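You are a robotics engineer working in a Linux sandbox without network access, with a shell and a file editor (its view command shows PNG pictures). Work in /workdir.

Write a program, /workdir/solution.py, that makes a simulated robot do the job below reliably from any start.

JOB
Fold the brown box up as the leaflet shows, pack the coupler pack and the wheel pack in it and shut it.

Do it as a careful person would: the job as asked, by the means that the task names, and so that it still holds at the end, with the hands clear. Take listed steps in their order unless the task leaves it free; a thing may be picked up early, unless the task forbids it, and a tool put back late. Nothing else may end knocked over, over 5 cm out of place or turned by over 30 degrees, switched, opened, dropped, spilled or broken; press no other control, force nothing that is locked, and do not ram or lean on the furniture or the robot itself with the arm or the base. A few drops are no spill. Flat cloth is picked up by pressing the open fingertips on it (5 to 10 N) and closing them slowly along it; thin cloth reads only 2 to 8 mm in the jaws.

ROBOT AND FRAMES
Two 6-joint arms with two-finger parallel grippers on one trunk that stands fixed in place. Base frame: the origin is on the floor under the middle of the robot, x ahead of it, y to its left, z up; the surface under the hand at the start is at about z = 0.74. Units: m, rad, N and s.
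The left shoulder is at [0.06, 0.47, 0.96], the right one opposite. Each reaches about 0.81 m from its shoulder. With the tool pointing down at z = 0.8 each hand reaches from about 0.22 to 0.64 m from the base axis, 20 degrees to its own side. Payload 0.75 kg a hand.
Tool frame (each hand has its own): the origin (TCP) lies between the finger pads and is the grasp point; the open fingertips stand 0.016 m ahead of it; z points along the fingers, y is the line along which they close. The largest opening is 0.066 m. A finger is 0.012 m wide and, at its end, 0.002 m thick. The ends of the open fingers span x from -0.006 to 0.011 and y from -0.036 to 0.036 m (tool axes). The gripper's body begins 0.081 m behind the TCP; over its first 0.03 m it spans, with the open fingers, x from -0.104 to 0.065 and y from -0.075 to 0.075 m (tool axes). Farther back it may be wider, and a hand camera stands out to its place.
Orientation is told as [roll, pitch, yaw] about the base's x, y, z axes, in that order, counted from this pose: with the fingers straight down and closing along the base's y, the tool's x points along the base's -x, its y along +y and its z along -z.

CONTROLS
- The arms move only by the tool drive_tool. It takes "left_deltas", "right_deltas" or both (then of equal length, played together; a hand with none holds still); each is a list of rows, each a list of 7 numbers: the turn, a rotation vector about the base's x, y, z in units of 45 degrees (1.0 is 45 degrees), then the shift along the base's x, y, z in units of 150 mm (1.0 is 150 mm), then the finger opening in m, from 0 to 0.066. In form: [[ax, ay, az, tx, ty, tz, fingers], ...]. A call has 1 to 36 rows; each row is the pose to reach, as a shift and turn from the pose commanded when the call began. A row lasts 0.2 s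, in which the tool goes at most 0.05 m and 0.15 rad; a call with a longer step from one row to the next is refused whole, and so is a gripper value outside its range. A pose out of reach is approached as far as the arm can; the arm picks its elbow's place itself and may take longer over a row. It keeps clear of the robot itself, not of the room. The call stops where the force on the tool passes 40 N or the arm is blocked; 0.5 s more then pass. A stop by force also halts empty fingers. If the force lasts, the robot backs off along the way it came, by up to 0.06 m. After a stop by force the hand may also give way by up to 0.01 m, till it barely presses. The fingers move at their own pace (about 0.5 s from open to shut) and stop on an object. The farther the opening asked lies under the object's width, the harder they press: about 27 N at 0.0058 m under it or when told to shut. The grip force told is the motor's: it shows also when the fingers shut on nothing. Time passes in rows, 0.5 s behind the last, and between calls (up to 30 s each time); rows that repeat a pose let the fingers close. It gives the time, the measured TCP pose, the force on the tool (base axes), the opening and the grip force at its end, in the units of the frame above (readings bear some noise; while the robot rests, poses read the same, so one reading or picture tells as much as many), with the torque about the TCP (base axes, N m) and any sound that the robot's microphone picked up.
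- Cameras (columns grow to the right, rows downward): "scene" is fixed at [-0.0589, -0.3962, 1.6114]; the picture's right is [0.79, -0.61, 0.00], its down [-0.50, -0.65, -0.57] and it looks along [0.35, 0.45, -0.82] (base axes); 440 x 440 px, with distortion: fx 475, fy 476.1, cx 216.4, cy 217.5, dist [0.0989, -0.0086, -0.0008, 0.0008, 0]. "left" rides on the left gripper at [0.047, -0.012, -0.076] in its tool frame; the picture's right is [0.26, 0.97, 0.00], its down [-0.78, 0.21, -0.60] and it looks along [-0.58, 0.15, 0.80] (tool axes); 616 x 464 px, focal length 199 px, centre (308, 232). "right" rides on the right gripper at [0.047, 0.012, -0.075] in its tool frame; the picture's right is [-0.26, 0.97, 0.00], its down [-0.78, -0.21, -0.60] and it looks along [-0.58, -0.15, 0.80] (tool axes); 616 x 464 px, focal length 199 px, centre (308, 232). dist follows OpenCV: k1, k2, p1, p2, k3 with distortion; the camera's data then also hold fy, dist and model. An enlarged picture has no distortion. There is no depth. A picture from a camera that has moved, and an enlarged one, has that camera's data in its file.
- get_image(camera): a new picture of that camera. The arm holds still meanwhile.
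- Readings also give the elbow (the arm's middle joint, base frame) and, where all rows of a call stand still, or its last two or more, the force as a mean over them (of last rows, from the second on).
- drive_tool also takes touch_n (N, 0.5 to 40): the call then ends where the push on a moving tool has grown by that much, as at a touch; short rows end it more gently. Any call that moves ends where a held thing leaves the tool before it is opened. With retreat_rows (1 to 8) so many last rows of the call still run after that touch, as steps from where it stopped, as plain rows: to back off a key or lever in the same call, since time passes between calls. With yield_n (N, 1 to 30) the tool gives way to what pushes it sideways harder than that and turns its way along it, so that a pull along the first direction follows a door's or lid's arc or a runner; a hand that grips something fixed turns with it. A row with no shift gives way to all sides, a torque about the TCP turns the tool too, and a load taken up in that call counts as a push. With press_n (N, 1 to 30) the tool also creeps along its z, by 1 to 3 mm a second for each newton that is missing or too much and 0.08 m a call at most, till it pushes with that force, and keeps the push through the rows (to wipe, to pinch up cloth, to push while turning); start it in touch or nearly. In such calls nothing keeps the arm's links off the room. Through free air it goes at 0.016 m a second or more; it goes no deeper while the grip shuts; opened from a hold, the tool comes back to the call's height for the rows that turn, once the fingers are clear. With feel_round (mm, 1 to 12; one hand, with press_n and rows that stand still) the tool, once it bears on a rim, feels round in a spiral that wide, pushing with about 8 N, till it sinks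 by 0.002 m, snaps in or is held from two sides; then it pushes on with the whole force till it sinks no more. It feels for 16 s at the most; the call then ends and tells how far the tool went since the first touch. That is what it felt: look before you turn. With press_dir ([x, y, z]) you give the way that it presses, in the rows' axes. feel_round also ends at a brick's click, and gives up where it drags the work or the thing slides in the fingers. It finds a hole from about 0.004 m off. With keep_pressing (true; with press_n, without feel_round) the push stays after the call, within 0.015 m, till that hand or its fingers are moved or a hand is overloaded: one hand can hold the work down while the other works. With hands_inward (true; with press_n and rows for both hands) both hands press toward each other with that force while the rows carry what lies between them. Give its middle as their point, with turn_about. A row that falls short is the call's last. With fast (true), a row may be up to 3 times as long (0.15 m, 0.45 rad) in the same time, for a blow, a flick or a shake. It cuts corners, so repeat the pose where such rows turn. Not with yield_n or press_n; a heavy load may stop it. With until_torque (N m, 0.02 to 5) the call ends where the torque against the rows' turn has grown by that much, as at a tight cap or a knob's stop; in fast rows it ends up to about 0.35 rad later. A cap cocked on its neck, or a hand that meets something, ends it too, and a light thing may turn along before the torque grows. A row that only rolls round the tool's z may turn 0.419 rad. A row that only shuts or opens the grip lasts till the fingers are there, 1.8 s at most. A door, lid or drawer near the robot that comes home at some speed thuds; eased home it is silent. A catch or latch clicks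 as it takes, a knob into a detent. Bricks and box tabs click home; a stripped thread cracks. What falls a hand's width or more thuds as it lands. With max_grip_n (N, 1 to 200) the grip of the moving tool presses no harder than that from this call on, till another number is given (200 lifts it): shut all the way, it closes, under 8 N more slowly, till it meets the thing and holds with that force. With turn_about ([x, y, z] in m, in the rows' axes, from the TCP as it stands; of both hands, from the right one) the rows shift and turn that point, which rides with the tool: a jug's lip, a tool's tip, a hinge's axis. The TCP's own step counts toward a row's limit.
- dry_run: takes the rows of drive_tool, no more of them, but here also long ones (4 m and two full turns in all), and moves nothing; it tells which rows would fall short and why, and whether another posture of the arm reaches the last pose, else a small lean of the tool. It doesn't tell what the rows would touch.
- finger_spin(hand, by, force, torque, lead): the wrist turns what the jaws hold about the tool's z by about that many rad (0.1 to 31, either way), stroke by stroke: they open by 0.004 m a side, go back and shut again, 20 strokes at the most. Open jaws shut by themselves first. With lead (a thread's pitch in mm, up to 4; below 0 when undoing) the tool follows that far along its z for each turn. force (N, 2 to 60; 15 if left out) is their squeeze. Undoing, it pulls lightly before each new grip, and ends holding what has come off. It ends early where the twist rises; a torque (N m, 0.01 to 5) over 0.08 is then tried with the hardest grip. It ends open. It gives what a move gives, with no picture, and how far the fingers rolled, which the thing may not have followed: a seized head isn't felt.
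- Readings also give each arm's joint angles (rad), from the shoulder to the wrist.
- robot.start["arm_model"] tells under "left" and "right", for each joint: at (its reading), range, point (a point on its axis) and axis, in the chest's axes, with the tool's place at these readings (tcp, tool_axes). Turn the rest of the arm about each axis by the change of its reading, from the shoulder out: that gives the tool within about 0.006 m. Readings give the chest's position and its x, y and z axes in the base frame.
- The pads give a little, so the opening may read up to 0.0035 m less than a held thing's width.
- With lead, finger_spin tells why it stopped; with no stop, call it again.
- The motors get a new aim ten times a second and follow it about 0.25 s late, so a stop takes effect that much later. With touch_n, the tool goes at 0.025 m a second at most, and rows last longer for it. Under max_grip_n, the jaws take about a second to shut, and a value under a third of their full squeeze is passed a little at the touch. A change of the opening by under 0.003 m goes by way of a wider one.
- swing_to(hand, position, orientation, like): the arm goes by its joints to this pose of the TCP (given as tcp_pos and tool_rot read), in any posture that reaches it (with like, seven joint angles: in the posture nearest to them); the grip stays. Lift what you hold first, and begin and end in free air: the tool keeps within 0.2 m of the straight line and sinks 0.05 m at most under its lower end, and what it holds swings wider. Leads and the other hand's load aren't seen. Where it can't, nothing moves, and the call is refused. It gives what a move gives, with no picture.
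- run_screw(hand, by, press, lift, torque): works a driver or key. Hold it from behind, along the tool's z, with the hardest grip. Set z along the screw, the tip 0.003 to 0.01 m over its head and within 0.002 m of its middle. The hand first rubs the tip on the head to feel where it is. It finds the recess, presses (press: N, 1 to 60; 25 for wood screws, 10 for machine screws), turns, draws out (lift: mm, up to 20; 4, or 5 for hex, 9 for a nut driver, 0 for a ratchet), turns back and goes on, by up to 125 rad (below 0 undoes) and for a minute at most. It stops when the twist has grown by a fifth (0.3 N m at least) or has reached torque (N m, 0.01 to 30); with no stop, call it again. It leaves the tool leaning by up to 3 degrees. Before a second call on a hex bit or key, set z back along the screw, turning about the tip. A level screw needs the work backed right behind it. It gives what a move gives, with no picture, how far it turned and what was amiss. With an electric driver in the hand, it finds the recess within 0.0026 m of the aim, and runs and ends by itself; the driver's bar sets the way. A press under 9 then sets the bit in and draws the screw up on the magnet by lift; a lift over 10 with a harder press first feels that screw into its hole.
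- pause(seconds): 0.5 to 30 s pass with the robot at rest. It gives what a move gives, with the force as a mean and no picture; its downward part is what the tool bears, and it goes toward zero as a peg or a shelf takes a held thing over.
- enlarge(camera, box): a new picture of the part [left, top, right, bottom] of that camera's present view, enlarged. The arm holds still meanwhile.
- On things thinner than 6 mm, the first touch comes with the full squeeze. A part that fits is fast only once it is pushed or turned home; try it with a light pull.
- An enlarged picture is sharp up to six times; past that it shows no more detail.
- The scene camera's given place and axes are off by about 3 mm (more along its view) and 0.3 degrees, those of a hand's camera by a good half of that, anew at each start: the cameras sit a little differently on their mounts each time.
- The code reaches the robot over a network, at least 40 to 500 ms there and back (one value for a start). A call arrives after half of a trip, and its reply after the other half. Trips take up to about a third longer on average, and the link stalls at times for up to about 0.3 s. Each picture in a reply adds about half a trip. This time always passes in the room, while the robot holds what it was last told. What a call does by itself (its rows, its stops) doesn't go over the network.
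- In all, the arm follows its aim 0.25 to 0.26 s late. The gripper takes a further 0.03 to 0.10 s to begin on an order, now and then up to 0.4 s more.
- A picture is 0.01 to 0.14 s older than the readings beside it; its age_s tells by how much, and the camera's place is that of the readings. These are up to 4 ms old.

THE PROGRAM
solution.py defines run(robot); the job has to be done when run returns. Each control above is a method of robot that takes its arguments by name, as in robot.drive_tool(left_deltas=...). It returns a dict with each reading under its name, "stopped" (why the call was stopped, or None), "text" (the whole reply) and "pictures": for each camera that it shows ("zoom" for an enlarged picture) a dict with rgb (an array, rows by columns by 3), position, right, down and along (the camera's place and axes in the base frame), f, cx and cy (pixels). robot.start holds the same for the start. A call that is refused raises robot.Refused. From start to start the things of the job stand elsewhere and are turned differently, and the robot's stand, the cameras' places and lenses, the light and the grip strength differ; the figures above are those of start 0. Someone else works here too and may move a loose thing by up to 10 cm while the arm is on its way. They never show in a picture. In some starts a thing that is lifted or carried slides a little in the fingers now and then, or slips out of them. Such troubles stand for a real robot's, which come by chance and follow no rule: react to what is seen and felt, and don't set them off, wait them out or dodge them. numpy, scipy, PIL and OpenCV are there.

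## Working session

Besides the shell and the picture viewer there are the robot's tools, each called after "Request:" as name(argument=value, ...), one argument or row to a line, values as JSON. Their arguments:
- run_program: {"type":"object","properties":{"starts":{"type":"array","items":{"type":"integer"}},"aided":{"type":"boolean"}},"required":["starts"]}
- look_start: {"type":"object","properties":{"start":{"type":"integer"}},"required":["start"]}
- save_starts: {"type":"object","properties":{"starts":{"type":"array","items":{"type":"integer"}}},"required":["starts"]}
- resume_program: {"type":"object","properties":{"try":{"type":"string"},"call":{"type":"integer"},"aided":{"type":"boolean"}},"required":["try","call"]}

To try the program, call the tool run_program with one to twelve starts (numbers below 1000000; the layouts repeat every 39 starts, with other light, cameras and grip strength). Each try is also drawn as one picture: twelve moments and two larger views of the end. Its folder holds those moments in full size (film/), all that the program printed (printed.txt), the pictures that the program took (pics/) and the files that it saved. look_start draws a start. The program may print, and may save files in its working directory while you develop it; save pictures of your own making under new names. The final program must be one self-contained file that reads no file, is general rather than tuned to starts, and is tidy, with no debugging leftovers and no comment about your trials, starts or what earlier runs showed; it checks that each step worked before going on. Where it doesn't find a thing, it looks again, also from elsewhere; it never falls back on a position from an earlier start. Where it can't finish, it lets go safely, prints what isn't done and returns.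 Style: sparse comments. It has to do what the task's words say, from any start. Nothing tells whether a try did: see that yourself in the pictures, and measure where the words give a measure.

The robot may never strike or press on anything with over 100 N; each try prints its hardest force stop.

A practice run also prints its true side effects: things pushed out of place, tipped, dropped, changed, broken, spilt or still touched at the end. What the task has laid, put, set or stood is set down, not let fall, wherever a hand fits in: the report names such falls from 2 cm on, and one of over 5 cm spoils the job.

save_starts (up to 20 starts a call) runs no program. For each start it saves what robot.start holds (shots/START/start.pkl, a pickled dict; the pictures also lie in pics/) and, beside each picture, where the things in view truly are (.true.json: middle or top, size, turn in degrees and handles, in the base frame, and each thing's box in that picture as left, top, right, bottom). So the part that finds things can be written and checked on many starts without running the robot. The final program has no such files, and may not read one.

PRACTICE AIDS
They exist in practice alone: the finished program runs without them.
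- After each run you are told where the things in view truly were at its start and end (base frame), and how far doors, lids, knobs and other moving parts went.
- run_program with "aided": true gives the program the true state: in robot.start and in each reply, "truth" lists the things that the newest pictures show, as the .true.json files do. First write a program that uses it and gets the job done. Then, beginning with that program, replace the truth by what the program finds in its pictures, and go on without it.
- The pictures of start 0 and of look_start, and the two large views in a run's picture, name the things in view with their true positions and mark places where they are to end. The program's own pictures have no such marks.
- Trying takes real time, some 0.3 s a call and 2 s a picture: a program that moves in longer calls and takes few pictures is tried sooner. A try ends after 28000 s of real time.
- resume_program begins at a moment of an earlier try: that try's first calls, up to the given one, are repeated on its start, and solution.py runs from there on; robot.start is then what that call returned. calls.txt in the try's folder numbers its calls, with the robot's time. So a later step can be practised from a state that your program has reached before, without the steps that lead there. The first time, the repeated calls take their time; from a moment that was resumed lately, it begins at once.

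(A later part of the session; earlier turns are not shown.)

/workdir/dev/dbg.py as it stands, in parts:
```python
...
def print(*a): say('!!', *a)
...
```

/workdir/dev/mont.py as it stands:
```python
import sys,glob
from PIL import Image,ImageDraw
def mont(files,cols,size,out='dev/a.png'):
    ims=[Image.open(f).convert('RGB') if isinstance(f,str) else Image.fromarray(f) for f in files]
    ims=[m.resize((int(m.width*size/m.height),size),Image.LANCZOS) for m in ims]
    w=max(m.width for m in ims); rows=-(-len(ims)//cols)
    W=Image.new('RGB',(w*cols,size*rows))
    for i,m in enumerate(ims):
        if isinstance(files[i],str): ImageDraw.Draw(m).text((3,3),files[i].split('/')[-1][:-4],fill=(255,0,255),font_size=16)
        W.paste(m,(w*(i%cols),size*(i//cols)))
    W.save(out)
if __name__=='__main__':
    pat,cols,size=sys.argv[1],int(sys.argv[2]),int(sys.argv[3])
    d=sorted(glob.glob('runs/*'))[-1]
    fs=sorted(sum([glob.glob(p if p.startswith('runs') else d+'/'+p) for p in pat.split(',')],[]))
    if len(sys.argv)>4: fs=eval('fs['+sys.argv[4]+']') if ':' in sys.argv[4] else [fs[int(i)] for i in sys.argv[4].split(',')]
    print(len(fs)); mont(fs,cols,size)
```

Request:
run_program(
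  starts=[1026,1027,1028,1029,1030,1031,1032,1033,1034,1035,1036,1037],
)

```text
start 1026: the program ran to its end; ended at 691 s after 246 calls; force stops 0; side effects: none; picture: runs/070_start1026/film.png
truly, at the start (base frame, m): brown box middle [0.408, -0.061, 0.741], turned 22.0 degrees; coupler pack middle [0.326, 0.358, 0.748], turned -68.0 degrees; brown box inside top [0.407, -0.059, 0.743], turned 22.0 degrees; wheel pack middle [0.346, -0.269, 0.748], turned -46.0 degrees; brown box left front ear middle [0.33, -0.194, 0.741], turned to -0.0 degrees (shut 90.0, open 0.0); brown box left side middle [0.295, -0.106, 0.741], turned to 0.0 degrees (shut 90.0, open 0.0); brown box front wall middle [0.443, -0.149, 0.741], turned to -0.0 degrees (shut 90.0, open 0.0); brown box wall top middle [0.454, -0.175, 0.741], turned to -0.0 degrees (shut 90.0, open 0.0); brown box left back ear middle [0.26, -0.019, 0.741], turned to 0.0 degrees (shut 90.0, open 0.0); brown box lid flap middle [0.308, 0.189, 0.741], turned to 0.0 degrees (shut 90.0, open 0.0); brown box lid middle [0.339, 0.11, 0.741], turned to -0.0 degrees (shut 90.0, open 0.0); brown box inner wall middle [0.465, -0.202, 0.741], turned to -0.0 degrees (shut 90.0, open 0.0); brown box left lid wing middle [0.235, 0.072, 0.741], turned to 0.0 degrees (shut 90.0, open 0.0); brown box back wall middle [0.373, 0.027, 0.741], turned to -0.0 degrees (shut 90.0, open 0.0); brown box right lid wing middle [0.441, 0.155, 0.741], turned to 0.0 degrees (shut 90.0, open 0.0); brown box right back ear middle [0.486, 0.072, 0.741], turned to 0.0 degrees (shut 90.0, open 0.0)
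truly, at the end (base frame, m): brown box middle [0.362, -0.008, 0.741], turned -3.0 degrees; brown box wall top middle [0.359, -0.074, 0.792], turned to 90.7 degrees (shut 90.0, open 0.0); brown box front wall middle [0.359, -0.077, 0.767], turned to 89.4 degrees (shut 90.0, open 0.0); brown box inner wall middle [0.359, -0.07, 0.767], turned to 88.5 degrees (shut 90.0, open 0.0); brown box lid flap middle [0.36, -0.065, 0.768], turned to 85.6 degrees (shut 90.0, open 0.0); brown box lid middle [0.363, -0.001, 0.791], turned to 94.1 degrees (shut 90.0, open 0.0); brown box left lid wing middle [0.271, 0.001, 0.771], turned to 89.7 degrees (shut 90.0, open 0.0); brown box right side middle [0.459, -0.012, 0.767], turned to 89.9 degrees (shut 90.0, open 0.0); brown box left side middle [0.266, -0.003, 0.767], turned to 90.0 degrees (shut 90.0, open 0.0); brown box back wall middle [0.366, 0.062, 0.767], turned to 87.6 degrees (shut 90.0, open 0.0)
truly, parts that move: brown box left front ear turns from 90 (shut) to 0 (open) degrees: -0 at the start, -63.6 to 143.1 on the way, 89.6 at the end; brown box left side turns from 90 (shut) to 0 (open) degrees: 0 at the start, 0 to 156.3 on the way, 90 at the end; brown box front wall turns from 90 (shut) to 0 (open) degrees: -0 at the start, -3.6 to 90.5 on the way, 89.4 at the end; brown box wall top turns from 90 (shut) to 0 (open) degrees: -0 at the start, -0 to 97.1 on the way, 90.7 at the end; brown box left back ear turns from 90 (shut) to 0 (open) degrees: 0 at the start, -63.6 to 149.7 on the way, 89.6 at the end; brown box lid flap turns from 90 (shut) to 0 (open) degrees: 0 at the start, -33.7 to 121.4 on the way, 85.6 at the end; brown box lid turns from 90 (shut) to 0 (open) degrees: -0 at the start, -6.7 to 95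 on the way, 94.1 at the end; brown box inner wall turns from 90 (shut) to 0 (open) degrees: -0 at the start, -0 to 109.3 on the way, 88.5 at the end
The box is folded, packed and shut.

start 1027: the program ran to its end; ended at 656 s after 239 calls; force stops 0; side effects: none; picture: runs/070_start1027/film.png
truly, at the start (base frame, m): brown box middle [0.372, -0.09, 0.741], turned -6.0 degrees; coupler pack middle [0.568, 0.261, 0.748], turned 118.0 degrees; brown box inside top [0.372, -0.088, 0.743], turned -6.0 degrees; wheel pack middle [0.326, -0.369, 0.748], turned 21.0 degrees; brown box lid middle [0.391, 0.094, 0.741], turned to -0.0 degrees (shut 90.0, open 0.0); brown box left lid wing middle [0.281, 0.108, 0.741], turned to 0.0 degrees (shut 90.0, open 0.0); brown box back wall middle [0.382, 0.005, 0.741], turned to -0.0 degrees (shut 90.0, open 0.0); brown box lid flap middle [0.399, 0.178, 0.741], turned to 0.0 degrees (shut 90.0, open 0.0); brown box left back ear middle [0.26, 0.017, 0.741], turned to 0.0 degrees (shut 90.0, open 0.0); brown box inner wall middle [0.357, -0.241, 0.741], turned to -0.0 degrees (shut 90.0, open 0.0); brown box wall top middle [0.359, -0.213, 0.741], turned to -0.0 degrees (shut 90.0, open 0.0); brown box front wall middle [0.362, -0.184, 0.741], turned to -0.0 degrees (shut 90.0, open 0.0); brown box right lid wing middle [0.502, 0.085, 0.741], turned to 0.0 degrees (shut 90.0, open 0.0); brown box left front ear middle [0.241, -0.172, 0.741], turned to -0.0 degrees (shut 90.0, open 0.0); brown box right back ear middle [0.503, -0.008, 0.741], turned to 0.0 degrees (shut 90.0, open 0.0); brown box left side middle [0.251, -0.077, 0.741], turned to 0.0 degrees (shut 90.0, open 0.0)
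truly, at the end (base frame, m): brown box wall top middle [0.37, -0.084, 0.793], turned to 87.6 degrees (shut 90.0, open 0.0); brown box lid flap middle [0.37, -0.076, 0.77], turned to 86.7 degrees (shut 90.0, open 0.0); brown box front wall middle [0.37, -0.087, 0.767], turned to 89.4 degrees (shut 90.0, open 0.0); brown box inner wall middle [0.37, -0.08, 0.768], turned to 91.6 degrees (shut 90.0, open 0.0); brown box lid middle [0.373, -0.011, 0.792], turned to 93.0 degrees (shut 90.0, open 0.0); brown box left lid wing middle [0.28, -0.01, 0.773], turned to 89.3 degrees (shut 90.0, open 0.0); brown box left side middle [0.276, -0.014, 0.767], turned to 89.9 degrees (shut 90.0, open 0.0); brown box right side middle [0.469, -0.022, 0.767], turned to 89.9 degrees (shut 90.0, open 0.0); brown box back wall middle [0.375, 0.052, 0.767], turned to 87.5 degrees (shut 90.0, open 0.0); box leaflet middle [0.708, -0.039, 0.873], turned -95.0 degrees
truly, parts that move: brown box lid turns from 90 (shut) to 0 (open) degrees: -0 at the start, -5.4 to 93.3 on the way, 93 at the end; brown box left lid wing turns from 90 (shut) to 0 (open) degrees: 0 at the start, 0 to 152.1 on the way, 89.3 at the end; brown box back wall turns from 90 (shut) to 0 (open) degrees: -0 at the start, -3 to 90.5 on the way, 87.5 at the end; brown box lid flap turns from 90 (shut) to 0 (open) degrees: 0 at the start, -26.9 to 121.7 on the way, 86.7 at the end; brown box left back ear turns from 90 (shut) to 0 (open) degrees: 0 at the start, -59 to 149.8 on the way, 90.1 at the end; brown box inner wall turns from 90 (shut) to 0 (open) degrees: -0 at the start, -0.1 to 109.6 on the way, 91.6 at the end; brown box wall top turns from 90 (shut) to 0 (open) degrees: -0 at the start, -0 to 97.4 on the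 way, 87.6 at the end; brown box front wall turns from 90 (shut) to 0 (open) degrees: -0 at the start, -3.3 to 90.5 on the way, 89.4 at the end
The box is folded, packed and shut.

start 1028: the program ran to its end; ended at 729 s after 254 calls; force stops 0; side effects: none; picture: runs/070_start1028/film.png
truly, at the start (base frame, m): brown box middle [0.381, -0.018, 0.741], turned 18.0 degrees; coupler pack middle [0.317, 0.509, 0.748], turned -108.0 degrees; brown box inside top [0.381, -0.016, 0.743], turned 18.0 degrees; wheel pack middle [0.299, -0.315, 0.748], turned 85.0 degrees; brown box inner wall middle [0.428, -0.162, 0.741], turned to -0.0 degrees (shut 90.0, open 0.0); brown box wall top middle [0.419, -0.135, 0.741], turned to -0.0 degrees (shut 90.0, open 0.0); brown box lid flap middle [0.299, 0.239, 0.741], turned to 0.0 degrees (shut 90.0, open 0.0); brown box lid middle [0.325, 0.158, 0.741], turned to -0.0 degrees (shut 90.0, open 0.0); brown box front wall middle [0.41, -0.108, 0.741], turned to -0.0 degrees (shut 90.0, open 0.0); brown box right lid wing middle [0.43, 0.195, 0.741], turned to 0.0 degrees (shut 90.0, open 0.0); brown box left front ear middle [0.294, -0.145, 0.741], turned to -0.0 degrees (shut 90.0, open 0.0); brown box back wall middle [0.352, 0.073, 0.741], turned to -0.0 degrees (shut 90.0, open 0.0); brown box right back ear middle [0.468, 0.109, 0.741], turned to 0.0 degrees (shut 90.0, open 0.0); brown box left lid wing middle [0.218, 0.127, 0.741], turned to 0.0 degrees (shut 90.0, open 0.0); brown box left side middle [0.265, -0.055, 0.741], turned to 0.0 degrees (shut 90.0, open 0.0); brown box right front ear middle [0.526, -0.071, 0.741], turned to -0.0 degrees (shut 90.0, open 0.0)
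truly, at the end (base frame, m): brown box wall top middle [0.367, -0.078, 0.793], turned to 89.8 degrees (shut 90.0, open 0.0); brown box front wall middle [0.367, -0.082, 0.767], turned to 89.4 degrees (shut 90.0, open 0.0); brown box lid flap middle [0.367, -0.07, 0.769], turned to 86.2 degrees (shut 90.0, open 0.0); brown box inner wall middle [0.367, -0.074, 0.767], turned to 89.4 degrees (shut 90.0, open 0.0); brown box lid middle [0.37, -0.005, 0.791], turned to 93.6 degrees (shut 90.0, open 0.0); brown box left lid wing middle [0.278, -0.004, 0.772], turned to 90.0 degrees (shut 90.0, open 0.0); brown box left side middle [0.274, -0.008, 0.767], turned to 90.0 degrees (shut 90.0, open 0.0); brown box right side middle [0.466, -0.017, 0.767], turned to 90.0 degrees (shut 90.0, open 0.0); brown box back wall middle [0.373, 0.058, 0.767], turned to 87.6 degrees (shut 90.0, open 0.0); box leaflet middle [0.706, 0.098, 0.873], turned -95.0 degrees
truly, parts that move: brown box inner wall turns from 90 (shut) to 0 (open) degrees: -0 at the start, -0 to 109.5 on the way, 89.4 at the end; brown box wall top turns from 90 (shut) to 0 (open) degrees: -0 at the start, -0.2 to 97.2 on the way, 89.8 at the end; brown box lid flap turns from 90 (shut) to 0 (open) degrees: 0 at the start, -30.2 to 123.4 on the way, 86.2 at the end; brown box lid turns from 90 (shut) to 0 (open) degrees: -0 at the start, -4.1 to 94.2 on the way, 93.6 at the end; brown box front wall turns from 90 (shut) to 0 (open) degrees: -0 at the start, -1.7 to 90.5 on the way, 89.4 at the end; brown box right lid wing turns from 90 (shut) to 0 (open) degrees: 0 at the start, 0 to 152.9 on the way, 89.7 at the end; brown box left front ear turns from 90 (shut) to 0 (open) degrees: -0 at the start, -63.1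 to 142.7 on the way, 89.6 at the end; brown box back wall turns from 90 (shut) to 0 (open) degrees: -0 at the start, -3.8 to 90.5 on the way, 87.6 at the end
The box is folded, packed and shut.

start 1029: the program ran to its end; ended at 753 s after 268 calls; force stops 0; side effects: none; picture: runs/070_start1029/film.png
truly, at the start (base frame, m): brown box middle [0.291, -0.063, 0.741], turned -18.0 degrees; coupler pack middle [0.324, 0.294, 0.748], turned -49.0 degrees; brown box inside top [0.291, -0.062, 0.743], turned -18.0 degrees; wheel pack middle [0.422, -0.434, 0.748], turned 94.0 degrees; brown box lid middle [0.348, 0.112, 0.741], turned to -0.0 degrees (shut 90.0, open 0.0); brown box right lid wing middle [0.455, 0.08, 0.741], turned to 0.0 degrees (shut 90.0, open 0.0); brown box lid flap middle [0.375, 0.193, 0.741], turned to 0.0 degrees (shut 90.0, open 0.0); box leaflet middle [0.607, 0.051, 0.873], turned -88.0 degrees; brown box back wall middle [0.32, 0.027, 0.741], turned to -0.0 degrees (shut 90.0, open 0.0); brown box right front ear middle [0.377, -0.191, 0.741], turned to -0.0 degrees (shut 90.0, open 0.0); brown box right back ear middle [0.436, -0.012, 0.741], turned to 0.0 degrees (shut 90.0, open 0.0); brown box left lid wing middle [0.244, 0.149, 0.741], turned to 0.0 degrees (shut 90.0, open 0.0); brown box inner wall middle [0.244, -0.208, 0.741], turned to -0.0 degrees (shut 90.0, open 0.0); brown box wall top middle [0.252, -0.181, 0.741], turned to -0.0 degrees (shut 90.0, open 0.0); brown box front wall middle [0.261, -0.153, 0.741], turned to -0.0 degrees (shut 90.0, open 0.0); brown box left back ear middle [0.204, 0.064, 0.741], turned to 0.0 degrees (shut 90.0, open 0.0)
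truly, at the end (base frame, m): brown box wall top middle [0.359, -0.084, 0.792], turned to 91.2 degrees (shut 90.0, open 0.0); brown box lid flap middle [0.359, -0.075, 0.771], turned to 87.1 degrees (shut 90.0, open 0.0); brown box front wall middle [0.359, -0.087, 0.767], turned to 89.4 degrees (shut 90.0, open 0.0); brown box inner wall middle [0.359, -0.08, 0.767], turned to 88.0 degrees (shut 90.0, open 0.0); brown box lid middle [0.362, -0.01, 0.792], turned to 92.5 degrees (shut 90.0, open 0.0); brown box left lid wing middle [0.27, -0.01, 0.773], turned to 90.2 degrees (shut 90.0, open 0.0); brown box right side middle [0.458, -0.021, 0.767], turned to 89.8 degrees (shut 90.0, open 0.0); brown box left side middle [0.265, -0.014, 0.767], turned to 89.9 degrees (shut 90.0, open 0.0); brown box back wall middle [0.365, 0.053, 0.767], turned to 87.5 degrees (shut 90.0, open 0.0); box leaflet middle [0.609, 0.052, 0.873], turned -87.0 degrees
truly, parts that move: brown box lid turns from 90 (shut) to 0 (open) degrees: -0 at the start, -4.3 to 93.9 on the way, 92.5 at the end; brown box right lid wing turns from 90 (shut) to 0 (open) degrees: 0 at the start, -1.3 to 152.2 on the way, 89.8 at the end; brown box lid flap turns from 90 (shut) to 0 (open) degrees: 0 at the start, -39.2 to 130.2 on the way, 87.1 at the end; brown box back wall turns from 90 (shut) to 0 (open) degrees: -0 at the start, -3 to 90.5 on the way, 87.5 at the end; brown box right front ear turns from 90 (shut) to 0 (open) degrees: -0 at the start, -39.7 to 143 on the way, 89.6 at the end; brown box right back ear turns from 90 (shut) to 0 (open) degrees: 0 at the start, -39.7 to 147.7 on the way, 89.8 at the end; brown box left lid wing turns from 90 (shut) to 0 (open) degrees: 0 at the start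, 0 to 153.4 on the way, 90.2 at the end; brown box inner wall turns from 90 (shut) to 0 (open) degrees: -0 at the start, -0 to 109.2 on the way, 88 at the end
While trying to move the coupler pack aside: the coupler pack has moved.
The box is folded, packed and shut.

start 1030: the program ran to its end; ended at 676 s after 235 calls; force stops 0; side effects: none; picture: runs/070_start1030/film.png
truly, at the start (base frame, m): brown box middle [0.446, -0.029, 0.741], turned 1.0 degrees; coupler pack middle [0.525, 0.347, 0.748], turned 39.0 degrees; brown box inside top [0.446, -0.028, 0.743], turned 1.0 degrees; wheel pack middle [0.381, -0.305, 0.748], turned 77.0 degrees; brown box left front ear middle [0.325, -0.127, 0.741], turned to -0.0 degrees (shut 90.0, open 0.0); brown box inner wall middle [0.448, -0.181, 0.741], turned to -0.0 degrees (shut 90.0, open 0.0); brown box wall top middle [0.448, -0.153, 0.741], turned to -0.0 degrees (shut 90.0, open 0.0); brown box front wall middle [0.447, -0.124, 0.741], turned to -0.0 degrees (shut 90.0, open 0.0); brown box left side middle [0.323, -0.032, 0.741], turned to 0.0 degrees (shut 90.0, open 0.0); brown box left lid wing middle [0.331, 0.156, 0.741], turned to 0.0 degrees (shut 90.0, open 0.0); brown box left back ear middle [0.322, 0.063, 0.741], turned to 0.0 degrees (shut 90.0, open 0.0); brown box right front ear middle [0.569, -0.122, 0.741], turned to -0.0 degrees (shut 90.0, open 0.0); brown box lid middle [0.442, 0.155, 0.741], turned to -0.0 degrees (shut 90.0, open 0.0); brown box back wall middle [0.444, 0.065, 0.741], turned to -0.0 degrees (shut 90.0, open 0.0); brown box right side middle [0.568, -0.027, 0.741], turned to 0.0 degrees (shut 90.0, open 0.0); brown box lid flap middle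 [0.441, 0.24, 0.741], turned to 0.0 degrees (shut 90.0, open 0.0)
truly, at the end (base frame, m): brown box wall top middle [0.359, -0.089, 0.793], turned to 89.9 degrees (shut 90.0, open 0.0); brown box lid flap middle [0.359, -0.08, 0.771], turned to 86.9 degrees (shut 90.0, open 0.0); brown box front wall middle [0.359, -0.092, 0.767], turned to 89.4 degrees (shut 90.0, open 0.0); brown box inner wall middle [0.359, -0.085, 0.767], turned to 89.4 degrees (shut 90.0, open 0.0); brown box lid middle [0.359, -0.016, 0.792], turned to 92.7 degrees (shut 90.0, open 0.0); brown box left lid wing middle [0.267, -0.019, 0.773], turned to 90.1 degrees (shut 90.0, open 0.0); brown box left side middle [0.262, -0.024, 0.767], turned to 90.0 degrees (shut 90.0, open 0.0); brown box right side middle [0.455, -0.022, 0.767], turned to 90.0 degrees (shut 90.0, open 0.0); brown box back wall middle [0.358, 0.048, 0.767], turned to 87.5 degrees (shut 90.0, open 0.0)
truly, parts that move: brown box left front ear turns from 90 (shut) to 0 (open) degrees: -0 at the start, -64.1 to 143.2 on the way, 89.6 at the end; brown box inner wall turns from 90 (shut) to 0 (open) degrees: -0 at the start, -0.1 to 110 on the way, 89.4 at the end; brown box wall top turns from 90 (shut) to 0 (open) degrees: -0 at the start, -0.1 to 97.2 on the way, 89.9 at the end; brown box front wall turns from 90 (shut) to 0 (open) degrees: -0 at the start, -4.2 to 90.5 on the way, 89.4 at the end; brown box left side turns from 90 (shut) to 0 (open) degrees: 0 at the start, 0 to 156.4 on the way, 90 at the end; brown box left lid wing turns from 90 (shut) to 0 (open) degrees: 0 at the start, 0 to 153.5 on the way, 90.1 at the end; brown box left back ear turns from 90 (shut) to 0 (open) degrees: 0 at the start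, -64.1 to 150.6 on the way, 90 at the end; brown box right front ear turns from 90 (shut) to 0 (open) degrees: -0 at the start, -68.8 to 142.4 on the way, 89.6 at the end
The box is folded, packed and shut.

start 1031: the program ran to its end; ended at 668 s after 235 calls; force stops 0; side effects: none; picture: runs/070_start1031/film.png
truly, at the start (base frame, m): brown box middle [0.392, -0.106, 0.741], turned 37.0 degrees; coupler pack middle [0.541, 0.415, 0.748], turned 36.0 degrees; brown box inside top [0.391, -0.105, 0.743], turned 37.0 degrees; wheel pack middle [0.417, -0.464, 0.748], turned 12.0 degrees; brown box left front ear middle [0.352, -0.256, 0.741], turned to -0.0 degrees (shut 90.0, open 0.0); brown box front wall middle [0.449, -0.182, 0.741], turned to -0.0 degrees (shut 90.0, open 0.0); brown box left side middle [0.294, -0.18, 0.741], turned to 0.0 degrees (shut 90.0, open 0.0); brown box wall top middle [0.466, -0.205, 0.741], turned to -0.0 degrees (shut 90.0, open 0.0); brown box right lid wing middle [0.368, 0.11, 0.741], turned to 0.0 degrees (shut 90.0, open 0.0); brown box inner wall middle [0.484, -0.228, 0.741], turned to -0.0 degrees (shut 90.0, open 0.0); brown box lid middle [0.281, 0.041, 0.741], turned to -0.0 degrees (shut 90.0, open 0.0); brown box lid flap middle [0.23, 0.109, 0.741], turned to 0.0 degrees (shut 90.0, open 0.0); brown box right back ear middle [0.433, 0.043, 0.741], turned to 0.0 degrees (shut 90.0, open 0.0); brown box back wall middle [0.335, -0.031, 0.741], turned to -0.0 degrees (shut 90.0, open 0.0); brown box left back ear middle [0.238, -0.105, 0.741], turned to 0.0 degrees (shut 90.0, open 0.0); brown box right front ear middle [0.547, -0.109, 0.741], turned to -0.0 degrees (shut 90.0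, open 0.0)
truly, at the end (base frame, m): brown box wall top middle [0.36, -0.074, 0.793], turned to 90.5 degrees (shut 90.0, open 0.0); brown box lid flap middle [0.361, -0.066, 0.771], turned to 86.9 degrees (shut 90.0, open 0.0); brown box front wall middle [0.36, -0.077, 0.767], turned to 89.4 degrees (shut 90.0, open 0.0); brown box inner wall middle [0.361, -0.07, 0.767], turned to 88.7 degrees (shut 90.0, open 0.0); brown box lid middle [0.364, -0.001, 0.792], turned to 92.8 degrees (shut 90.0, open 0.0); brown box left lid wing middle [0.272, 0.001, 0.773], turned to 89.9 degrees (shut 90.0, open 0.0); brown box right side middle [0.46, -0.013, 0.767], turned to 90.0 degrees (shut 90.0, open 0.0); brown box left side middle [0.267, -0.003, 0.767], turned to 90.1 degrees (shut 90.0, open 0.0); brown box back wall middle [0.367, 0.062, 0.767], turned to 87.5 degrees (shut 90.0, open 0.0); box leaflet middle [0.738, -0.078, 0.873], turned -79.0 degrees
truly, parts that move: brown box left front ear turns from 90 (shut) to 0 (open) degrees: -0 at the start, -69.9 to 143.2 on the way, 89.6 at the end; brown box front wall turns from 90 (shut) to 0 (open) degrees: -0 at the start, -3.1 to 90.5 on the way, 89.4 at the end; brown box left side turns from 90 (shut) to 0 (open) degrees: 0 at the start, 0 to 158.2 on the way, 90.1 at the end; brown box wall top turns from 90 (shut) to 0 (open) degrees: -0 at the start, -0.1 to 97.4 on the way, 90.5 at the end; brown box right lid wing turns from 90 (shut) to 0 (open) degrees: 0 at the start, 0 to 152.6 on the way, 89.7 at the end; brown box inner wall turns from 90 (shut) to 0 (open) degrees: -0 at the start, -0 to 109.8 on the way, 88.7 at the end; brown box lid turns from 90 (shut) to 0 (open) degrees: -0 at the start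, -4.2 to 93.2 on the way, 92.8 at the end; brown box lid flap turns from 90 (shut) to 0 (open) degrees: 0 at the start, -35.9 to 126.2 on the way, 86.9 at the end
The box is folded, packed and shut.

start 1032: the program ran to its end; ended at 658 s after 228 calls; force stops 0; side effects: none; picture: runs/070_start1032/film.png
truly, at the start (base frame, m): brown box middle [0.416, -0.039, 0.741], turned 9.0 degrees; coupler pack middle [0.314, 0.39, 0.748], turned 87.0 degrees; brown box inside top [0.416, -0.038, 0.743], turned 9.0 degrees; wheel pack middle [0.368, -0.308, 0.748], turned -43.0 degrees; brown box lid middle [0.386, 0.142, 0.741], turned to -0.0 degrees (shut 90.0, open 0.0); brown box lid flap middle [0.372, 0.226, 0.741], turned to 0.0 degrees (shut 90.0, open 0.0); brown box left lid wing middle [0.276, 0.127, 0.741], turned to 0.0 degrees (shut 90.0, open 0.0); brown box right lid wing middle [0.495, 0.163, 0.741], turned to 0.0 degrees (shut 90.0, open 0.0); brown box back wall middle [0.401, 0.054, 0.741], turned to -0.0 degrees (shut 90.0, open 0.0); brown box left back ear middle [0.28, 0.034, 0.741], turned to 0.0 degrees (shut 90.0, open 0.0); brown box right back ear middle [0.521, 0.073, 0.741], turned to 0.0 degrees (shut 90.0, open 0.0); brown box left front ear middle [0.311, -0.153, 0.741], turned to -0.0 degrees (shut 90.0, open 0.0); brown box left side middle [0.295, -0.059, 0.741], turned to 0.0 degrees (shut 90.0, open 0.0); brown box front wall middle [0.431, -0.133, 0.741], turned to -0.0 degrees (shut 90.0, open 0.0); brown box wall top middle [0.436, -0.161, 0.741], turned to -0.0 degrees (shut 90.0, open 0.0); brown box inner wall middle [0.441, -0.189, 0.741], turned to -0.0 degrees (shut 90.0, open 0.0)
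truly, at the end (base frame, m): brown box wall top middle [0.361, -0.083, 0.793], turned to 88.7 degrees (shut 90.0, open 0.0); brown box front wall middle [0.361, -0.086, 0.767], turned to 89.4 degrees (shut 90.0, open 0.0); brown box inner wall middle [0.361, -0.079, 0.768], turned to 90.5 degrees (shut 90.0, open 0.0); brown box lid flap middle [0.361, -0.075, 0.767], turned to 85.5 degrees (shut 90.0, open 0.0); brown box lid middle [0.364, -0.01, 0.79], turned to 94.3 degrees (shut 90.0, open 0.0); brown box left lid wing middle [0.272, -0.009, 0.771], turned to 89.3 degrees (shut 90.0, open 0.0); brown box left side middle [0.267, -0.013, 0.767], turned to 90.0 degrees (shut 90.0, open 0.0); brown box right side middle [0.46, -0.021, 0.767], turned to 90.0 degrees (shut 90.0, open 0.0); brown box back wall middle [0.366, 0.053, 0.767], turned to 87.6 degrees (shut 90.0, open 0.0); box leaflet middle [0.731, 0.024, 0.873], turned -80.0 degrees
truly, parts that move: brown box lid turns from 90 (shut) to 0 (open) degrees: -0 at the start, -4.1 to 94.4 on the way, 94.3 at the end; brown box lid flap turns from 90 (shut) to 0 (open) degrees: 0 at the start, -32 to 117.8 on the way, 85.5 at the end; brown box left lid wing turns from 90 (shut) to 0 (open) degrees: 0 at the start, 0 to 152.1 on the way, 89.3 at the end; brown box right lid wing turns from 90 (shut) to 0 (open) degrees: 0 at the start, 0 to 152.5 on the way, 89.5 at the end; brown box back wall turns from 90 (shut) to 0 (open) degrees: -0 at the start, -2.3 to 90.5 on the way, 87.6 at the end; brown box left back ear turns from 90 (shut) to 0 (open) degrees: 0 at the start, -60.6 to 151.2 on the way, 89.5 at the end; brown box right back ear turns from 90 (shut) to 0 (open) degrees: 0 at the start, -61.9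 to 148.3 on the way, 89.6 at the end; brown box left front ear turns from 90 (shut) to 0 (open) degrees: -0 at the start, -60.7 to 143.2 on the way, 89.6 at the end
The box is folded, packed and shut.

start 1033: the program ran to its end; ended at 726 s after 239 calls; force stops 0; side effects: none; picture: runs/070_start1033/film.png
truly, at the start (base frame, m): brown box middle [0.285, -0.06, 0.741], turned 10.0 degrees; coupler pack middle [0.442, 0.307, 0.748], turned -149.0 degrees; brown box inside top [0.285, -0.058, 0.743], turned 10.0 degrees; wheel pack middle [0.386, -0.341, 0.748], turned -132.0 degrees; brown box right lid wing middle [0.362, 0.144, 0.741], turned to 0.0 degrees (shut 90.0, open 0.0); brown box right back ear middle [0.389, 0.054, 0.741], turned to 0.0 degrees (shut 90.0, open 0.0); brown box lid middle [0.253, 0.122, 0.741], turned to -0.0 degrees (shut 90.0, open 0.0); brown box front wall middle [0.302, -0.153, 0.741], turned to -0.0 degrees (shut 90.0, open 0.0); brown box wall top middle [0.307, -0.181, 0.741], turned to -0.0 degrees (shut 90.0, open 0.0); brown box inner wall middle [0.312, -0.209, 0.741], turned to -0.0 degrees (shut 90.0, open 0.0); brown box back wall middle [0.268, 0.034, 0.741], turned to -0.0 degrees (shut 90.0, open 0.0); brown box lid flap middle [0.238, 0.205, 0.741], turned to 0.0 degrees (shut 90.0, open 0.0); brown box right front ear middle [0.422, -0.132, 0.741], turned to -0.0 degrees (shut 90.0, open 0.0); brown box left front ear middle [0.181, -0.175, 0.741], turned to -0.0 degrees (shut 90.0, open 0.0); brown box right side middle [0.405, -0.038, 0.741], turned to 0.0 degrees (shut 90.0, open 0.0); brown box left side middle [0.165, -0.081, 0.741], turned to 0.0 degrees (shut 90.0,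 open 0.0)
truly, at the end (base frame, m): brown box middle [0.364, -0.023, 0.741], turned -3.0 degrees; brown box wall top middle [0.36, -0.089, 0.793], turned to 89.1 degrees (shut 90.0, open 0.0); brown box front wall middle [0.36, -0.092, 0.767], turned to 89.4 degrees (shut 90.0, open 0.0); brown box lid flap middle [0.36, -0.08, 0.769], turned to 86.2 degrees (shut 90.0, open 0.0); brown box inner wall middle [0.36, -0.085, 0.768], turned to 90.1 degrees (shut 90.0, open 0.0); brown box lid middle [0.364, -0.016, 0.791], turned to 93.5 degrees (shut 90.0, open 0.0); brown box right side middle [0.46, -0.028, 0.767], turned to 90.0 degrees (shut 90.0, open 0.0); brown box left lid wing middle [0.272, -0.013, 0.772], turned to 90.0 degrees (shut 90.0, open 0.0); brown box back wall middle [0.367, 0.047, 0.767], turned to 87.6 degrees (shut 90.0, open 0.0); brown box left side middle [0.267, -0.018, 0.767], turned to 90.0 degrees (shut 90.0, open 0.0); box leaflet middle [0.694, 0.053, 0.873], turned -78.0 degrees
truly, parts that move: brown box right lid wing turns from 90 (shut) to 0 (open) degrees: 0 at the start, 0 to 153.6 on the way, 90.4 at the end; brown box right back ear turns from 90 (shut) to 0 (open) degrees: 0 at the start, -60.1 to 148.1 on the way, 89.5 at the end; brown box lid turns from 90 (shut) to 0 (open) degrees: -0 at the start, -3.6 to 94 on the way, 93.5 at the end; brown box front wall turns from 90 (shut) to 0 (open) degrees: -0 at the start, -4.2 to 90.6 on the way, 89.4 at the end; brown box wall top turns from 90 (shut) to 0 (open) degrees: -0 at the start, -0.1 to 97.6 on the way, 89.1 at the end; brown box inner wall turns from 90 (shut) to 0 (open) degrees: -0 at the start, -0 to 109.4 on the way, 90.1 at the end; brown box back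 wall turns from 90 (shut) to 0 (open) degrees: -0 at the start, -2.9 to 90.5 on the way, 87.6 at the end; brown box lid flap turns from 90 (shut) to 0 (open) degrees: 0 at the start, -32.2 to 120.7 on the way, 86.2 at the end
The box is folded, packed and shut.

start 1034: the program ran to its end; ended at 718 s after 249 calls; force stops 0; side effects: none; picture: runs/070_start1034/film.png
truly, at the start (base frame, m): brown box middle [0.338, 0.048, 0.741], turned -13.0 degrees; coupler pack middle [0.532, 0.35, 0.748], turned -14.0 degrees; brown box inside top [0.339, 0.05, 0.743], turned -13.0 degrees; wheel pack middle [0.461, -0.332, 0.748], turned 106.0 degrees; brown box back wall middle [0.36, 0.14, 0.741], turned to -0.0 degrees (shut 90.0, open 0.0); brown box lid middle [0.38, 0.227, 0.741], turned to -0.0 degrees (shut 90.0, open 0.0); brown box right lid wing middle [0.489, 0.205, 0.741], turned to 0.0 degrees (shut 90.0, open 0.0); brown box right back ear middle [0.479, 0.112, 0.741], turned to 0.0 degrees (shut 90.0, open 0.0); brown box lid flap middle [0.4, 0.31, 0.741], turned to 0.0 degrees (shut 90.0, open 0.0); brown box left lid wing middle [0.273, 0.255, 0.741], turned to 0.0 degrees (shut 90.0, open 0.0); brown box left back ear middle [0.241, 0.167, 0.741], turned to 0.0 degrees (shut 90.0, open 0.0); brown box wall top middle [0.31, -0.073, 0.741], turned to -0.0 degrees (shut 90.0, open 0.0); brown box inner wall middle [0.304, -0.1, 0.741], turned to -0.0 degrees (shut 90.0, open 0.0); brown box front wall middle [0.317, -0.044, 0.741], turned to -0.0 degrees (shut 90.0, open 0.0); brown box right side middle [0.457, 0.02, 0.741], turned to 0.0 degrees (shut 90.0, open 0.0); brown box right front ear middle [0.436, -0.072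, 0.741], turned to -0.0 degrees (shut 90.0, open 0.0)
truly, at the end (base frame, m): brown box wall top middle [0.364, -0.088, 0.793], turned to 90.1 degrees (shut 90.0, open 0.0); brown box front wall middle [0.364, -0.092, 0.767], turned to 89.4 degrees (shut 90.0, open 0.0); brown box lid flap middle [0.364, -0.08, 0.77], turned to 86.6 degrees (shut 90.0, open 0.0); brown box inner wall middle [0.364, -0.084, 0.767], turned to 89.1 degrees (shut 90.0, open 0.0); brown box lid middle [0.368, -0.015, 0.792], turned to 93.1 degrees (shut 90.0, open 0.0); brown box left lid wing middle [0.276, -0.012, 0.773], turned to 89.9 degrees (shut 90.0, open 0.0); brown box left side middle [0.272, -0.016, 0.767], turned to 90.0 degrees (shut 90.0, open 0.0); brown box right side middle [0.464, -0.028, 0.767], turned to 90.0 degrees (shut 90.0, open 0.0); brown box back wall middle [0.372, 0.048, 0.767], turned to 87.6 degrees (shut 90.0, open 0.0); box leaflet middle [0.713, 0.066, 0.873], turned -90.0 degrees; blue lead middle [0.551, -0.432, 0.743]
truly, parts that move: brown box back wall turns from 90 (shut) to 0 (open) degrees: -0 at the start, -1.8 to 90.5 on the way, 87.6 at the end; brown box lid turns from 90 (shut) to 0 (open) degrees: -0 at the start, -4.7 to 93.1 on the way, 93.1 at the end; brown box right lid wing turns from 90 (shut) to 0 (open) degrees: 0 at the start, 0 to 155.7 on the way, 91.5 at the end; brown box right back ear turns from 90 (shut) to 0 (open) degrees: 0 at the start, -73.1 to 148 on the way, 90 at the end; brown box lid flap turns from 90 (shut) to 0 (open) degrees: 0 at the start, -25.3 to 123.2 on the way, 86.6 at the end; brown box left lid wing turns from 90 (shut) to 0 (open) degrees: 0 at the start, 0 to 152.4 on the way, 89.9 at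 the end; brown box left back ear turns from 90 (shut) to 0 (open) degrees: 0 at the start, -71.6 to 150.8 on the way, 90 at the end; brown box wall top turns from 90 (shut) to 0 (open) degrees: -0 at the start, -0.1 to 97.3 on the way, 90.1 at the end
The box is folded, packed and shut.

start 1035: the program ran to its end; ended at 764 s after 268 calls; force stops 0; side effects: none; picture: runs/070_start1035/film.png
truly, at the start (base frame, m): brown box middle [0.356, -0.074, 0.741], turned 5.0 degrees; coupler pack middle [0.309, 0.29, 0.748], turned 97.0 degrees; brown box inside top [0.356, -0.072, 0.743], turned 5.0 degrees; wheel pack middle [0.331, -0.323, 0.748], turned -45.0 degrees; brown box inner wall middle [0.368, -0.225, 0.741], turned to -0.0 degrees (shut 90.0, open 0.0); brown box wall top middle [0.366, -0.197, 0.741], turned to -0.0 degrees (shut 90.0, open 0.0); brown box left lid wing middle [0.229, 0.103, 0.741], turned to 0.0 degrees (shut 90.0, open 0.0); brown box front wall middle [0.364, -0.168, 0.741], turned to -0.0 degrees (shut 90.0, open 0.0); brown box left back ear middle [0.226, 0.01, 0.741], turned to 0.0 degrees (shut 90.0, open 0.0); brown box lid middle [0.34, 0.11, 0.741], turned to -0.0 degrees (shut 90.0, open 0.0); brown box back wall middle [0.348, 0.021, 0.741], turned to -0.0 degrees (shut 90.0, open 0.0); brown box left front ear middle [0.242, -0.179, 0.741], turned to -0.0 degrees (shut 90.0, open 0.0); brown box lid flap middle [0.333, 0.194, 0.741], turned to 0.0 degrees (shut 90.0, open 0.0); brown box right front ear middle [0.485, -0.158, 0.741], turned to -0.0 degrees (shut 90.0, open 0.0); brown box left side middle [0.234, -0.084, 0.741], turned to 0.0 degrees (shut 90.0, open 0.0); brown box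 right lid wing middle [0.451, 0.122, 0.741], turned to 0.0 degrees (shut 90.0, open 0.0)
truly, at the end (base frame, m): brown box wall top middle [0.359, -0.079, 0.793], turned to 88.2 degrees (shut 90.0, open 0.0); brown box front wall middle [0.359, -0.083, 0.767], turned to 89.4 degrees (shut 90.0, open 0.0); brown box inner wall middle [0.36, -0.076, 0.768], turned to 91.0 degrees (shut 90.0, open 0.0); brown box lid flap middle [0.36, -0.071, 0.768], turned to 85.7 degrees (shut 90.0, open 0.0); brown box lid middle [0.363, -0.006, 0.791], turned to 94.0 degrees (shut 90.0, open 0.0); brown box left lid wing middle [0.27, -0.005, 0.771], turned to 88.8 degrees (shut 90.0, open 0.0); brown box right side middle [0.459, -0.018, 0.767], turned to 89.9 degrees (shut 90.0, open 0.0); brown box left side middle [0.266, -0.009, 0.767], turned to 89.9 degrees (shut 90.0, open 0.0); brown box back wall middle [0.366, 0.057, 0.767], turned to 87.6 degrees (shut 90.0, open 0.0); box leaflet middle [0.689, 0.033, 0.873], turned -84.0 degrees
truly, parts that move: brown box inner wall turns from 90 (shut) to 0 (open) degrees: -0 at the start, -0.1 to 109.2 on the way, 91 at the end; brown box wall top turns from 90 (shut) to 0 (open) degrees: -0 at the start, -0.1 to 97.4 on the way, 88.2 at the end; brown box left lid wing turns from 90 (shut) to 0 (open) degrees: 0 at the start, 0 to 150.8 on the way, 88.8 at the end; brown box front wall turns from 90 (shut) to 0 (open) degrees: -0 at the start, -4.4 to 90.5 on the way, 89.4 at the end; brown box left back ear turns from 90 (shut) to 0 (open) degrees: 0 at the start, -72.3 to 150.1 on the way, 89.6 at the end; brown box lid turns from 90 (shut) to 0 (open) degrees: -0 at the start, -6.9 to 94.1 on the way, 94 at the end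; brown box back wall turns from 90 (shut) to 0 (open) degrees: -0 at the start, -2.7 to 90.5 on the way, 87.6 at the end; brown box left front ear turns from 90 (shut) to 0 (open) degrees: -0 at the start, -72.4 to 143.4 on the way, 89.6 at the end
While trying to move the coupler pack aside: the coupler pack has moved.
The box is folded, packed and shut.

start 1036: the program ran to its end; ended at 716 s after 233 calls; force stops 0; side effects: none; picture: runs/070_start1036/film.png
truly, at the start (base frame, m): brown box middle [0.425, -0.063, 0.741], turned 165.0 degrees; coupler pack middle [0.47, 0.285, 0.748], turned 101.0 degrees; brown box inside top [0.424, -0.065, 0.743], turned 165.0 degrees; wheel pack middle [0.375, -0.446, 0.748], turned 11.0 degrees; brown box lid middle [0.377, -0.241, 0.741], turned to -0.0 degrees (shut 90.0, open 0.0); brown box back wall middle [0.4, -0.155, 0.741], turned to -0.0 degrees (shut 90.0, open 0.0); brown box left lid wing middle [0.484, -0.273, 0.741], turned to 0.0 degrees (shut 90.0, open 0.0); brown box lid flap middle [0.355, -0.323, 0.741], turned to 0.0 degrees (shut 90.0, open 0.0); brown box right lid wing middle [0.269, -0.216, 0.741], turned to 0.0 degrees (shut 90.0, open 0.0); brown box left back ear middle [0.518, -0.186, 0.741], turned to 0.0 degrees (shut 90.0, open 0.0); brown box right back ear middle [0.283, -0.123, 0.741], turned to 0.0 degrees (shut 90.0, open 0.0); brown box right front ear middle [0.331, 0.06, 0.741], turned to -0.0 degrees (shut 90.0, open 0.0); brown box left side middle [0.543, -0.095, 0.741], turned to 0.0 degrees (shut 90.0, open 0.0); brown box right side middle [0.307, -0.032, 0.741], turned to 0.0 degrees (shut 90.0, open 0.0); brown box front wall middle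 [0.449, 0.028, 0.741], turned to -0.0 degrees (shut 90.0, open 0.0); brown box wall top middle [0.457, 0.056, 0.741], turned to -0.0 degrees (shut 90.0, open 0.0)
truly, at the end (base frame, m): brown box wall top middle [0.36, 0.079, 0.792], turned to 94.7 degrees (shut 90.0, open 0.0); brown box front wall middle [0.36, 0.082, 0.767], turned to 89.5 degrees (shut 90.0, open 0.0); brown box inner wall middle [0.36, 0.075, 0.767], turned to 84.5 degrees (shut 90.0, open 0.0); brown box lid flap middle [0.36, 0.071, 0.768], turned to 85.6 degrees (shut 90.0, open 0.0); brown box lid middle [0.359, 0.006, 0.791], turned to 94.1 degrees (shut 90.0, open 0.0); brown box right lid wing middle [0.267, 0.01, 0.771], turned to 89.1 degrees (shut 90.0, open 0.0); brown box right side middle [0.262, 0.014, 0.767], turned to 90.0 degrees (shut 90.0, open 0.0); brown box left side middle [0.455, 0.012, 0.767], turned to 89.9 degrees (shut 90.0, open 0.0); brown box back wall middle [0.358, -0.057, 0.767], turned to 87.6 degrees (shut 90.0, open 0.0)
truly, parts that move: brown box lid turns from 90 (shut) to 0 (open) degrees: -0 at the start, -7.5 to 94.6 on the way, 94.1 at the end; brown box back wall turns from 90 (shut) to 0 (open) degrees: -0 at the start, -3.9 to 90.5 on the way, 87.6 at the end; brown box left lid wing turns from 90 (shut) to 0 (open) degrees: 0 at the start, 0 to 151.1 on the way, 88.7 at the end; brown box lid flap turns from 90 (shut) to 0 (open) degrees: 0 at the start, -30.6 to 121.1 on the way, 85.6 at the end; brown box right lid wing turns from 90 (shut) to 0 (open) degrees: 0 at the start, 0 to 151.8 on the way, 89.1 at the end; brown box left back ear turns from 90 (shut) to 0 (open) degrees: 0 at the start, -52.4 to 148.6 on the way, 89.5 at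 the end; brown box right back ear turns from 90 (shut) to 0 (open) degrees: 0 at the start, -65.1 to 149.6 on the way, 89.5 at the end; brown box right front ear turns from 90 (shut) to 0 (open) degrees: -0 at the start, -65.1 to 143.2 on the way, 89.6 at the end
The box is folded, packed and shut.

start 1037: the program ran to its end; ended at 702 s after 240 calls; force stops 0; side effects: none; picture: runs/070_start1037/film.png
truly, at the start (base frame, m): brown box middle [0.391, -0.014, 0.741], turned 16.0 degrees; coupler pack middle [0.323, 0.37, 0.748], turned 142.0 degrees; brown box inside top [0.391, -0.012, 0.743], turned 16.0 degrees; wheel pack middle [0.391, -0.348, 0.748], turned 148.0 degrees; brown box back wall middle [0.365, 0.077, 0.741], turned to -0.0 degrees (shut 90.0, open 0.0); brown box lid middle [0.339, 0.163, 0.741], turned to -0.0 degrees (shut 90.0, open 0.0); brown box left front ear middle [0.301, -0.139, 0.741], turned to -0.0 degrees (shut 90.0, open 0.0); brown box left side middle [0.274, -0.048, 0.741], turned to 0.0 degrees (shut 90.0, open 0.0); brown box left lid wing middle [0.232, 0.135, 0.741], turned to 0.0 degrees (shut 90.0, open 0.0); brown box left back ear middle [0.248, 0.043, 0.741], turned to 0.0 degrees (shut 90.0, open 0.0); brown box lid flap middle [0.315, 0.245, 0.741], turned to 0.0 degrees (shut 90.0, open 0.0); brown box right lid wing middle [0.445, 0.197, 0.741], turned to 0.0 degrees (shut 90.0, open 0.0); brown box right back ear middle [0.482, 0.111, 0.741], turned to 0.0 degrees (shut 90.0, open 0.0); brown box front wall middle [0.418, -0.105, 0.741], turned to -0.0 degrees (shut 90.0, open 0.0); brown box wall top middle [0.426, -0.132, 0.741], turned to -0.0 degrees (shut 90.0, open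 0.0); brown box inner wall middle [0.434, -0.159, 0.741], turned to -0.0 degrees (shut 90.0, open 0.0)
truly, at the end (base frame, m): brown box middle [0.365, -0.013, 0.741], turned -2.0 degrees; brown box wall top middle [0.363, -0.079, 0.793], turned to 89.3 degrees (shut 90.0, open 0.0); brown box front wall middle [0.363, -0.082, 0.767], turned to 89.4 degrees (shut 90.0, open 0.0); brown box lid flap middle [0.364, -0.071, 0.77], turned to 86.5 degrees (shut 90.0, open 0.0); brown box inner wall middle [0.363, -0.075, 0.768], turned to 89.9 degrees (shut 90.0, open 0.0); brown box lid middle [0.366, -0.006, 0.792], turned to 93.2 degrees (shut 90.0, open 0.0); brown box left side middle [0.269, -0.01, 0.767], turned to 90.0 degrees (shut 90.0, open 0.0); brown box back wall middle [0.368, 0.057, 0.767], turned to 87.6 degrees (shut 90.0, open 0.0); brown box right side middle [0.462, -0.016, 0.767], turned to 90.0 degrees (shut 90.0, open 0.0); box leaflet middle [0.69, -0.029, 0.873], turned -85.0 degrees
truly, parts that move: brown box back wall turns from 90 (shut) to 0 (open) degrees: -0 at the start, -3.7 to 90.5 on the way, 87.6 at the end; brown box lid turns from 90 (shut) to 0 (open) degrees: -0 at the start, -1.9 to 93.2 on the way, 93.2 at the end; brown box left front ear turns from 90 (shut) to 0 (open) degrees: -0 at the start, -69 to 143.2 on the way, 89.6 at the end; brown box left side turns from 90 (shut) to 0 (open) degrees: 0 at the start, 0 to 158 on the way, 90 at the end; brown box left lid wing turns from 90 (shut) to 0 (open) degrees: 0 at the start, 0 to 154.8 on the way, 90.9 at the end; brown box left back ear turns from 90 (shut) to 0 (open) degrees: 0 at the start, -68.9 to 147.1 on the way, 90 at the end; brown box lid flap turns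 from 90 (shut) to 0 (open) degrees: 0 at the start, -34 to 119.9 on the way, 86.5 at the end; brown box right lid wing turns from 90 (shut) to 0 (open) degrees: 0 at the start, 0 to 154.5 on the way, 90.7 at the end
The box is folded, packed and shut.
```

```bash
cd /workdir && cmp solution.py dev/final.py && echo same && cat dev/chk.py && ls && ls tries 2>/dev/null | tail -20
```

```text
same
"""chk.py RUN: for each start, the last view with the packs in sight, and the two last views, cropped round the box"""
import sys, glob, json, os, numpy as np, cv2
from PIL import Image
sys.path.insert(0, '/workdir/dev')
from mont import mont
def crop(f, c=(0.367, -0.005, 0.77), r=0.135):
    j = json.load(open(f[:-3] + 'json')); im = np.array(Image.open(f).convert('RGB'))
    d = np.array(c) - j['position']; z = d @ j['along']
    u, v, k = j['cx'] + j['f'] * (d @ j['right']) / z, j['cy'] + j['f'] * (d @ j['down']) / z, j['f'] * r / z
    return cv2.getRectSubPix(im, (int(2 * k), int(2 * k)), (u, v)) if 20 < k < 200 else im[:9, :9] * 0
def packs(im):
    r, g, b = np.float32(im).transpose(2, 0, 1)
    return min(((g > 1.25 * r + 10) & (b > 1.25 * r + 10)).sum(), ((r > 1.9 * g + 10) & (abs(g - b) < 25)).sum())
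if __name__ == '__main__':
    out = []
    for d in sorted(glob.glob(f'/workdir/runs/{int(sys.argv[1]):03d}_*')):
        fs = sorted(glob.glob(d + '/pics/*.png'), key=lambda f: int(os.path.basename(f).split('_')[0]))
        pre = next((im for im in map(crop, fs[::-1][2:30]) if packs(im) > 150), crop(fs[-3]))
        pre = cv2.resize(pre, (215, 215)); cv2.putText(pre, d.split('start')[1], (2, 16), 0, 0.6, (255, 0, 255), 2)
        out += [pre, crop(fs[-2]), crop(fs[-1])]
    mont(out, 6, 215, '/workdir/dev/a.png')
dev
pics
runs
shots
solution.py
start0
```

```bash
cd /workdir && python3 dev/chk.py 70 && python3 -c "
from PIL import Image
print(Image.open('dev/a.png').size)"
```

```text
(1290, 1290)
```

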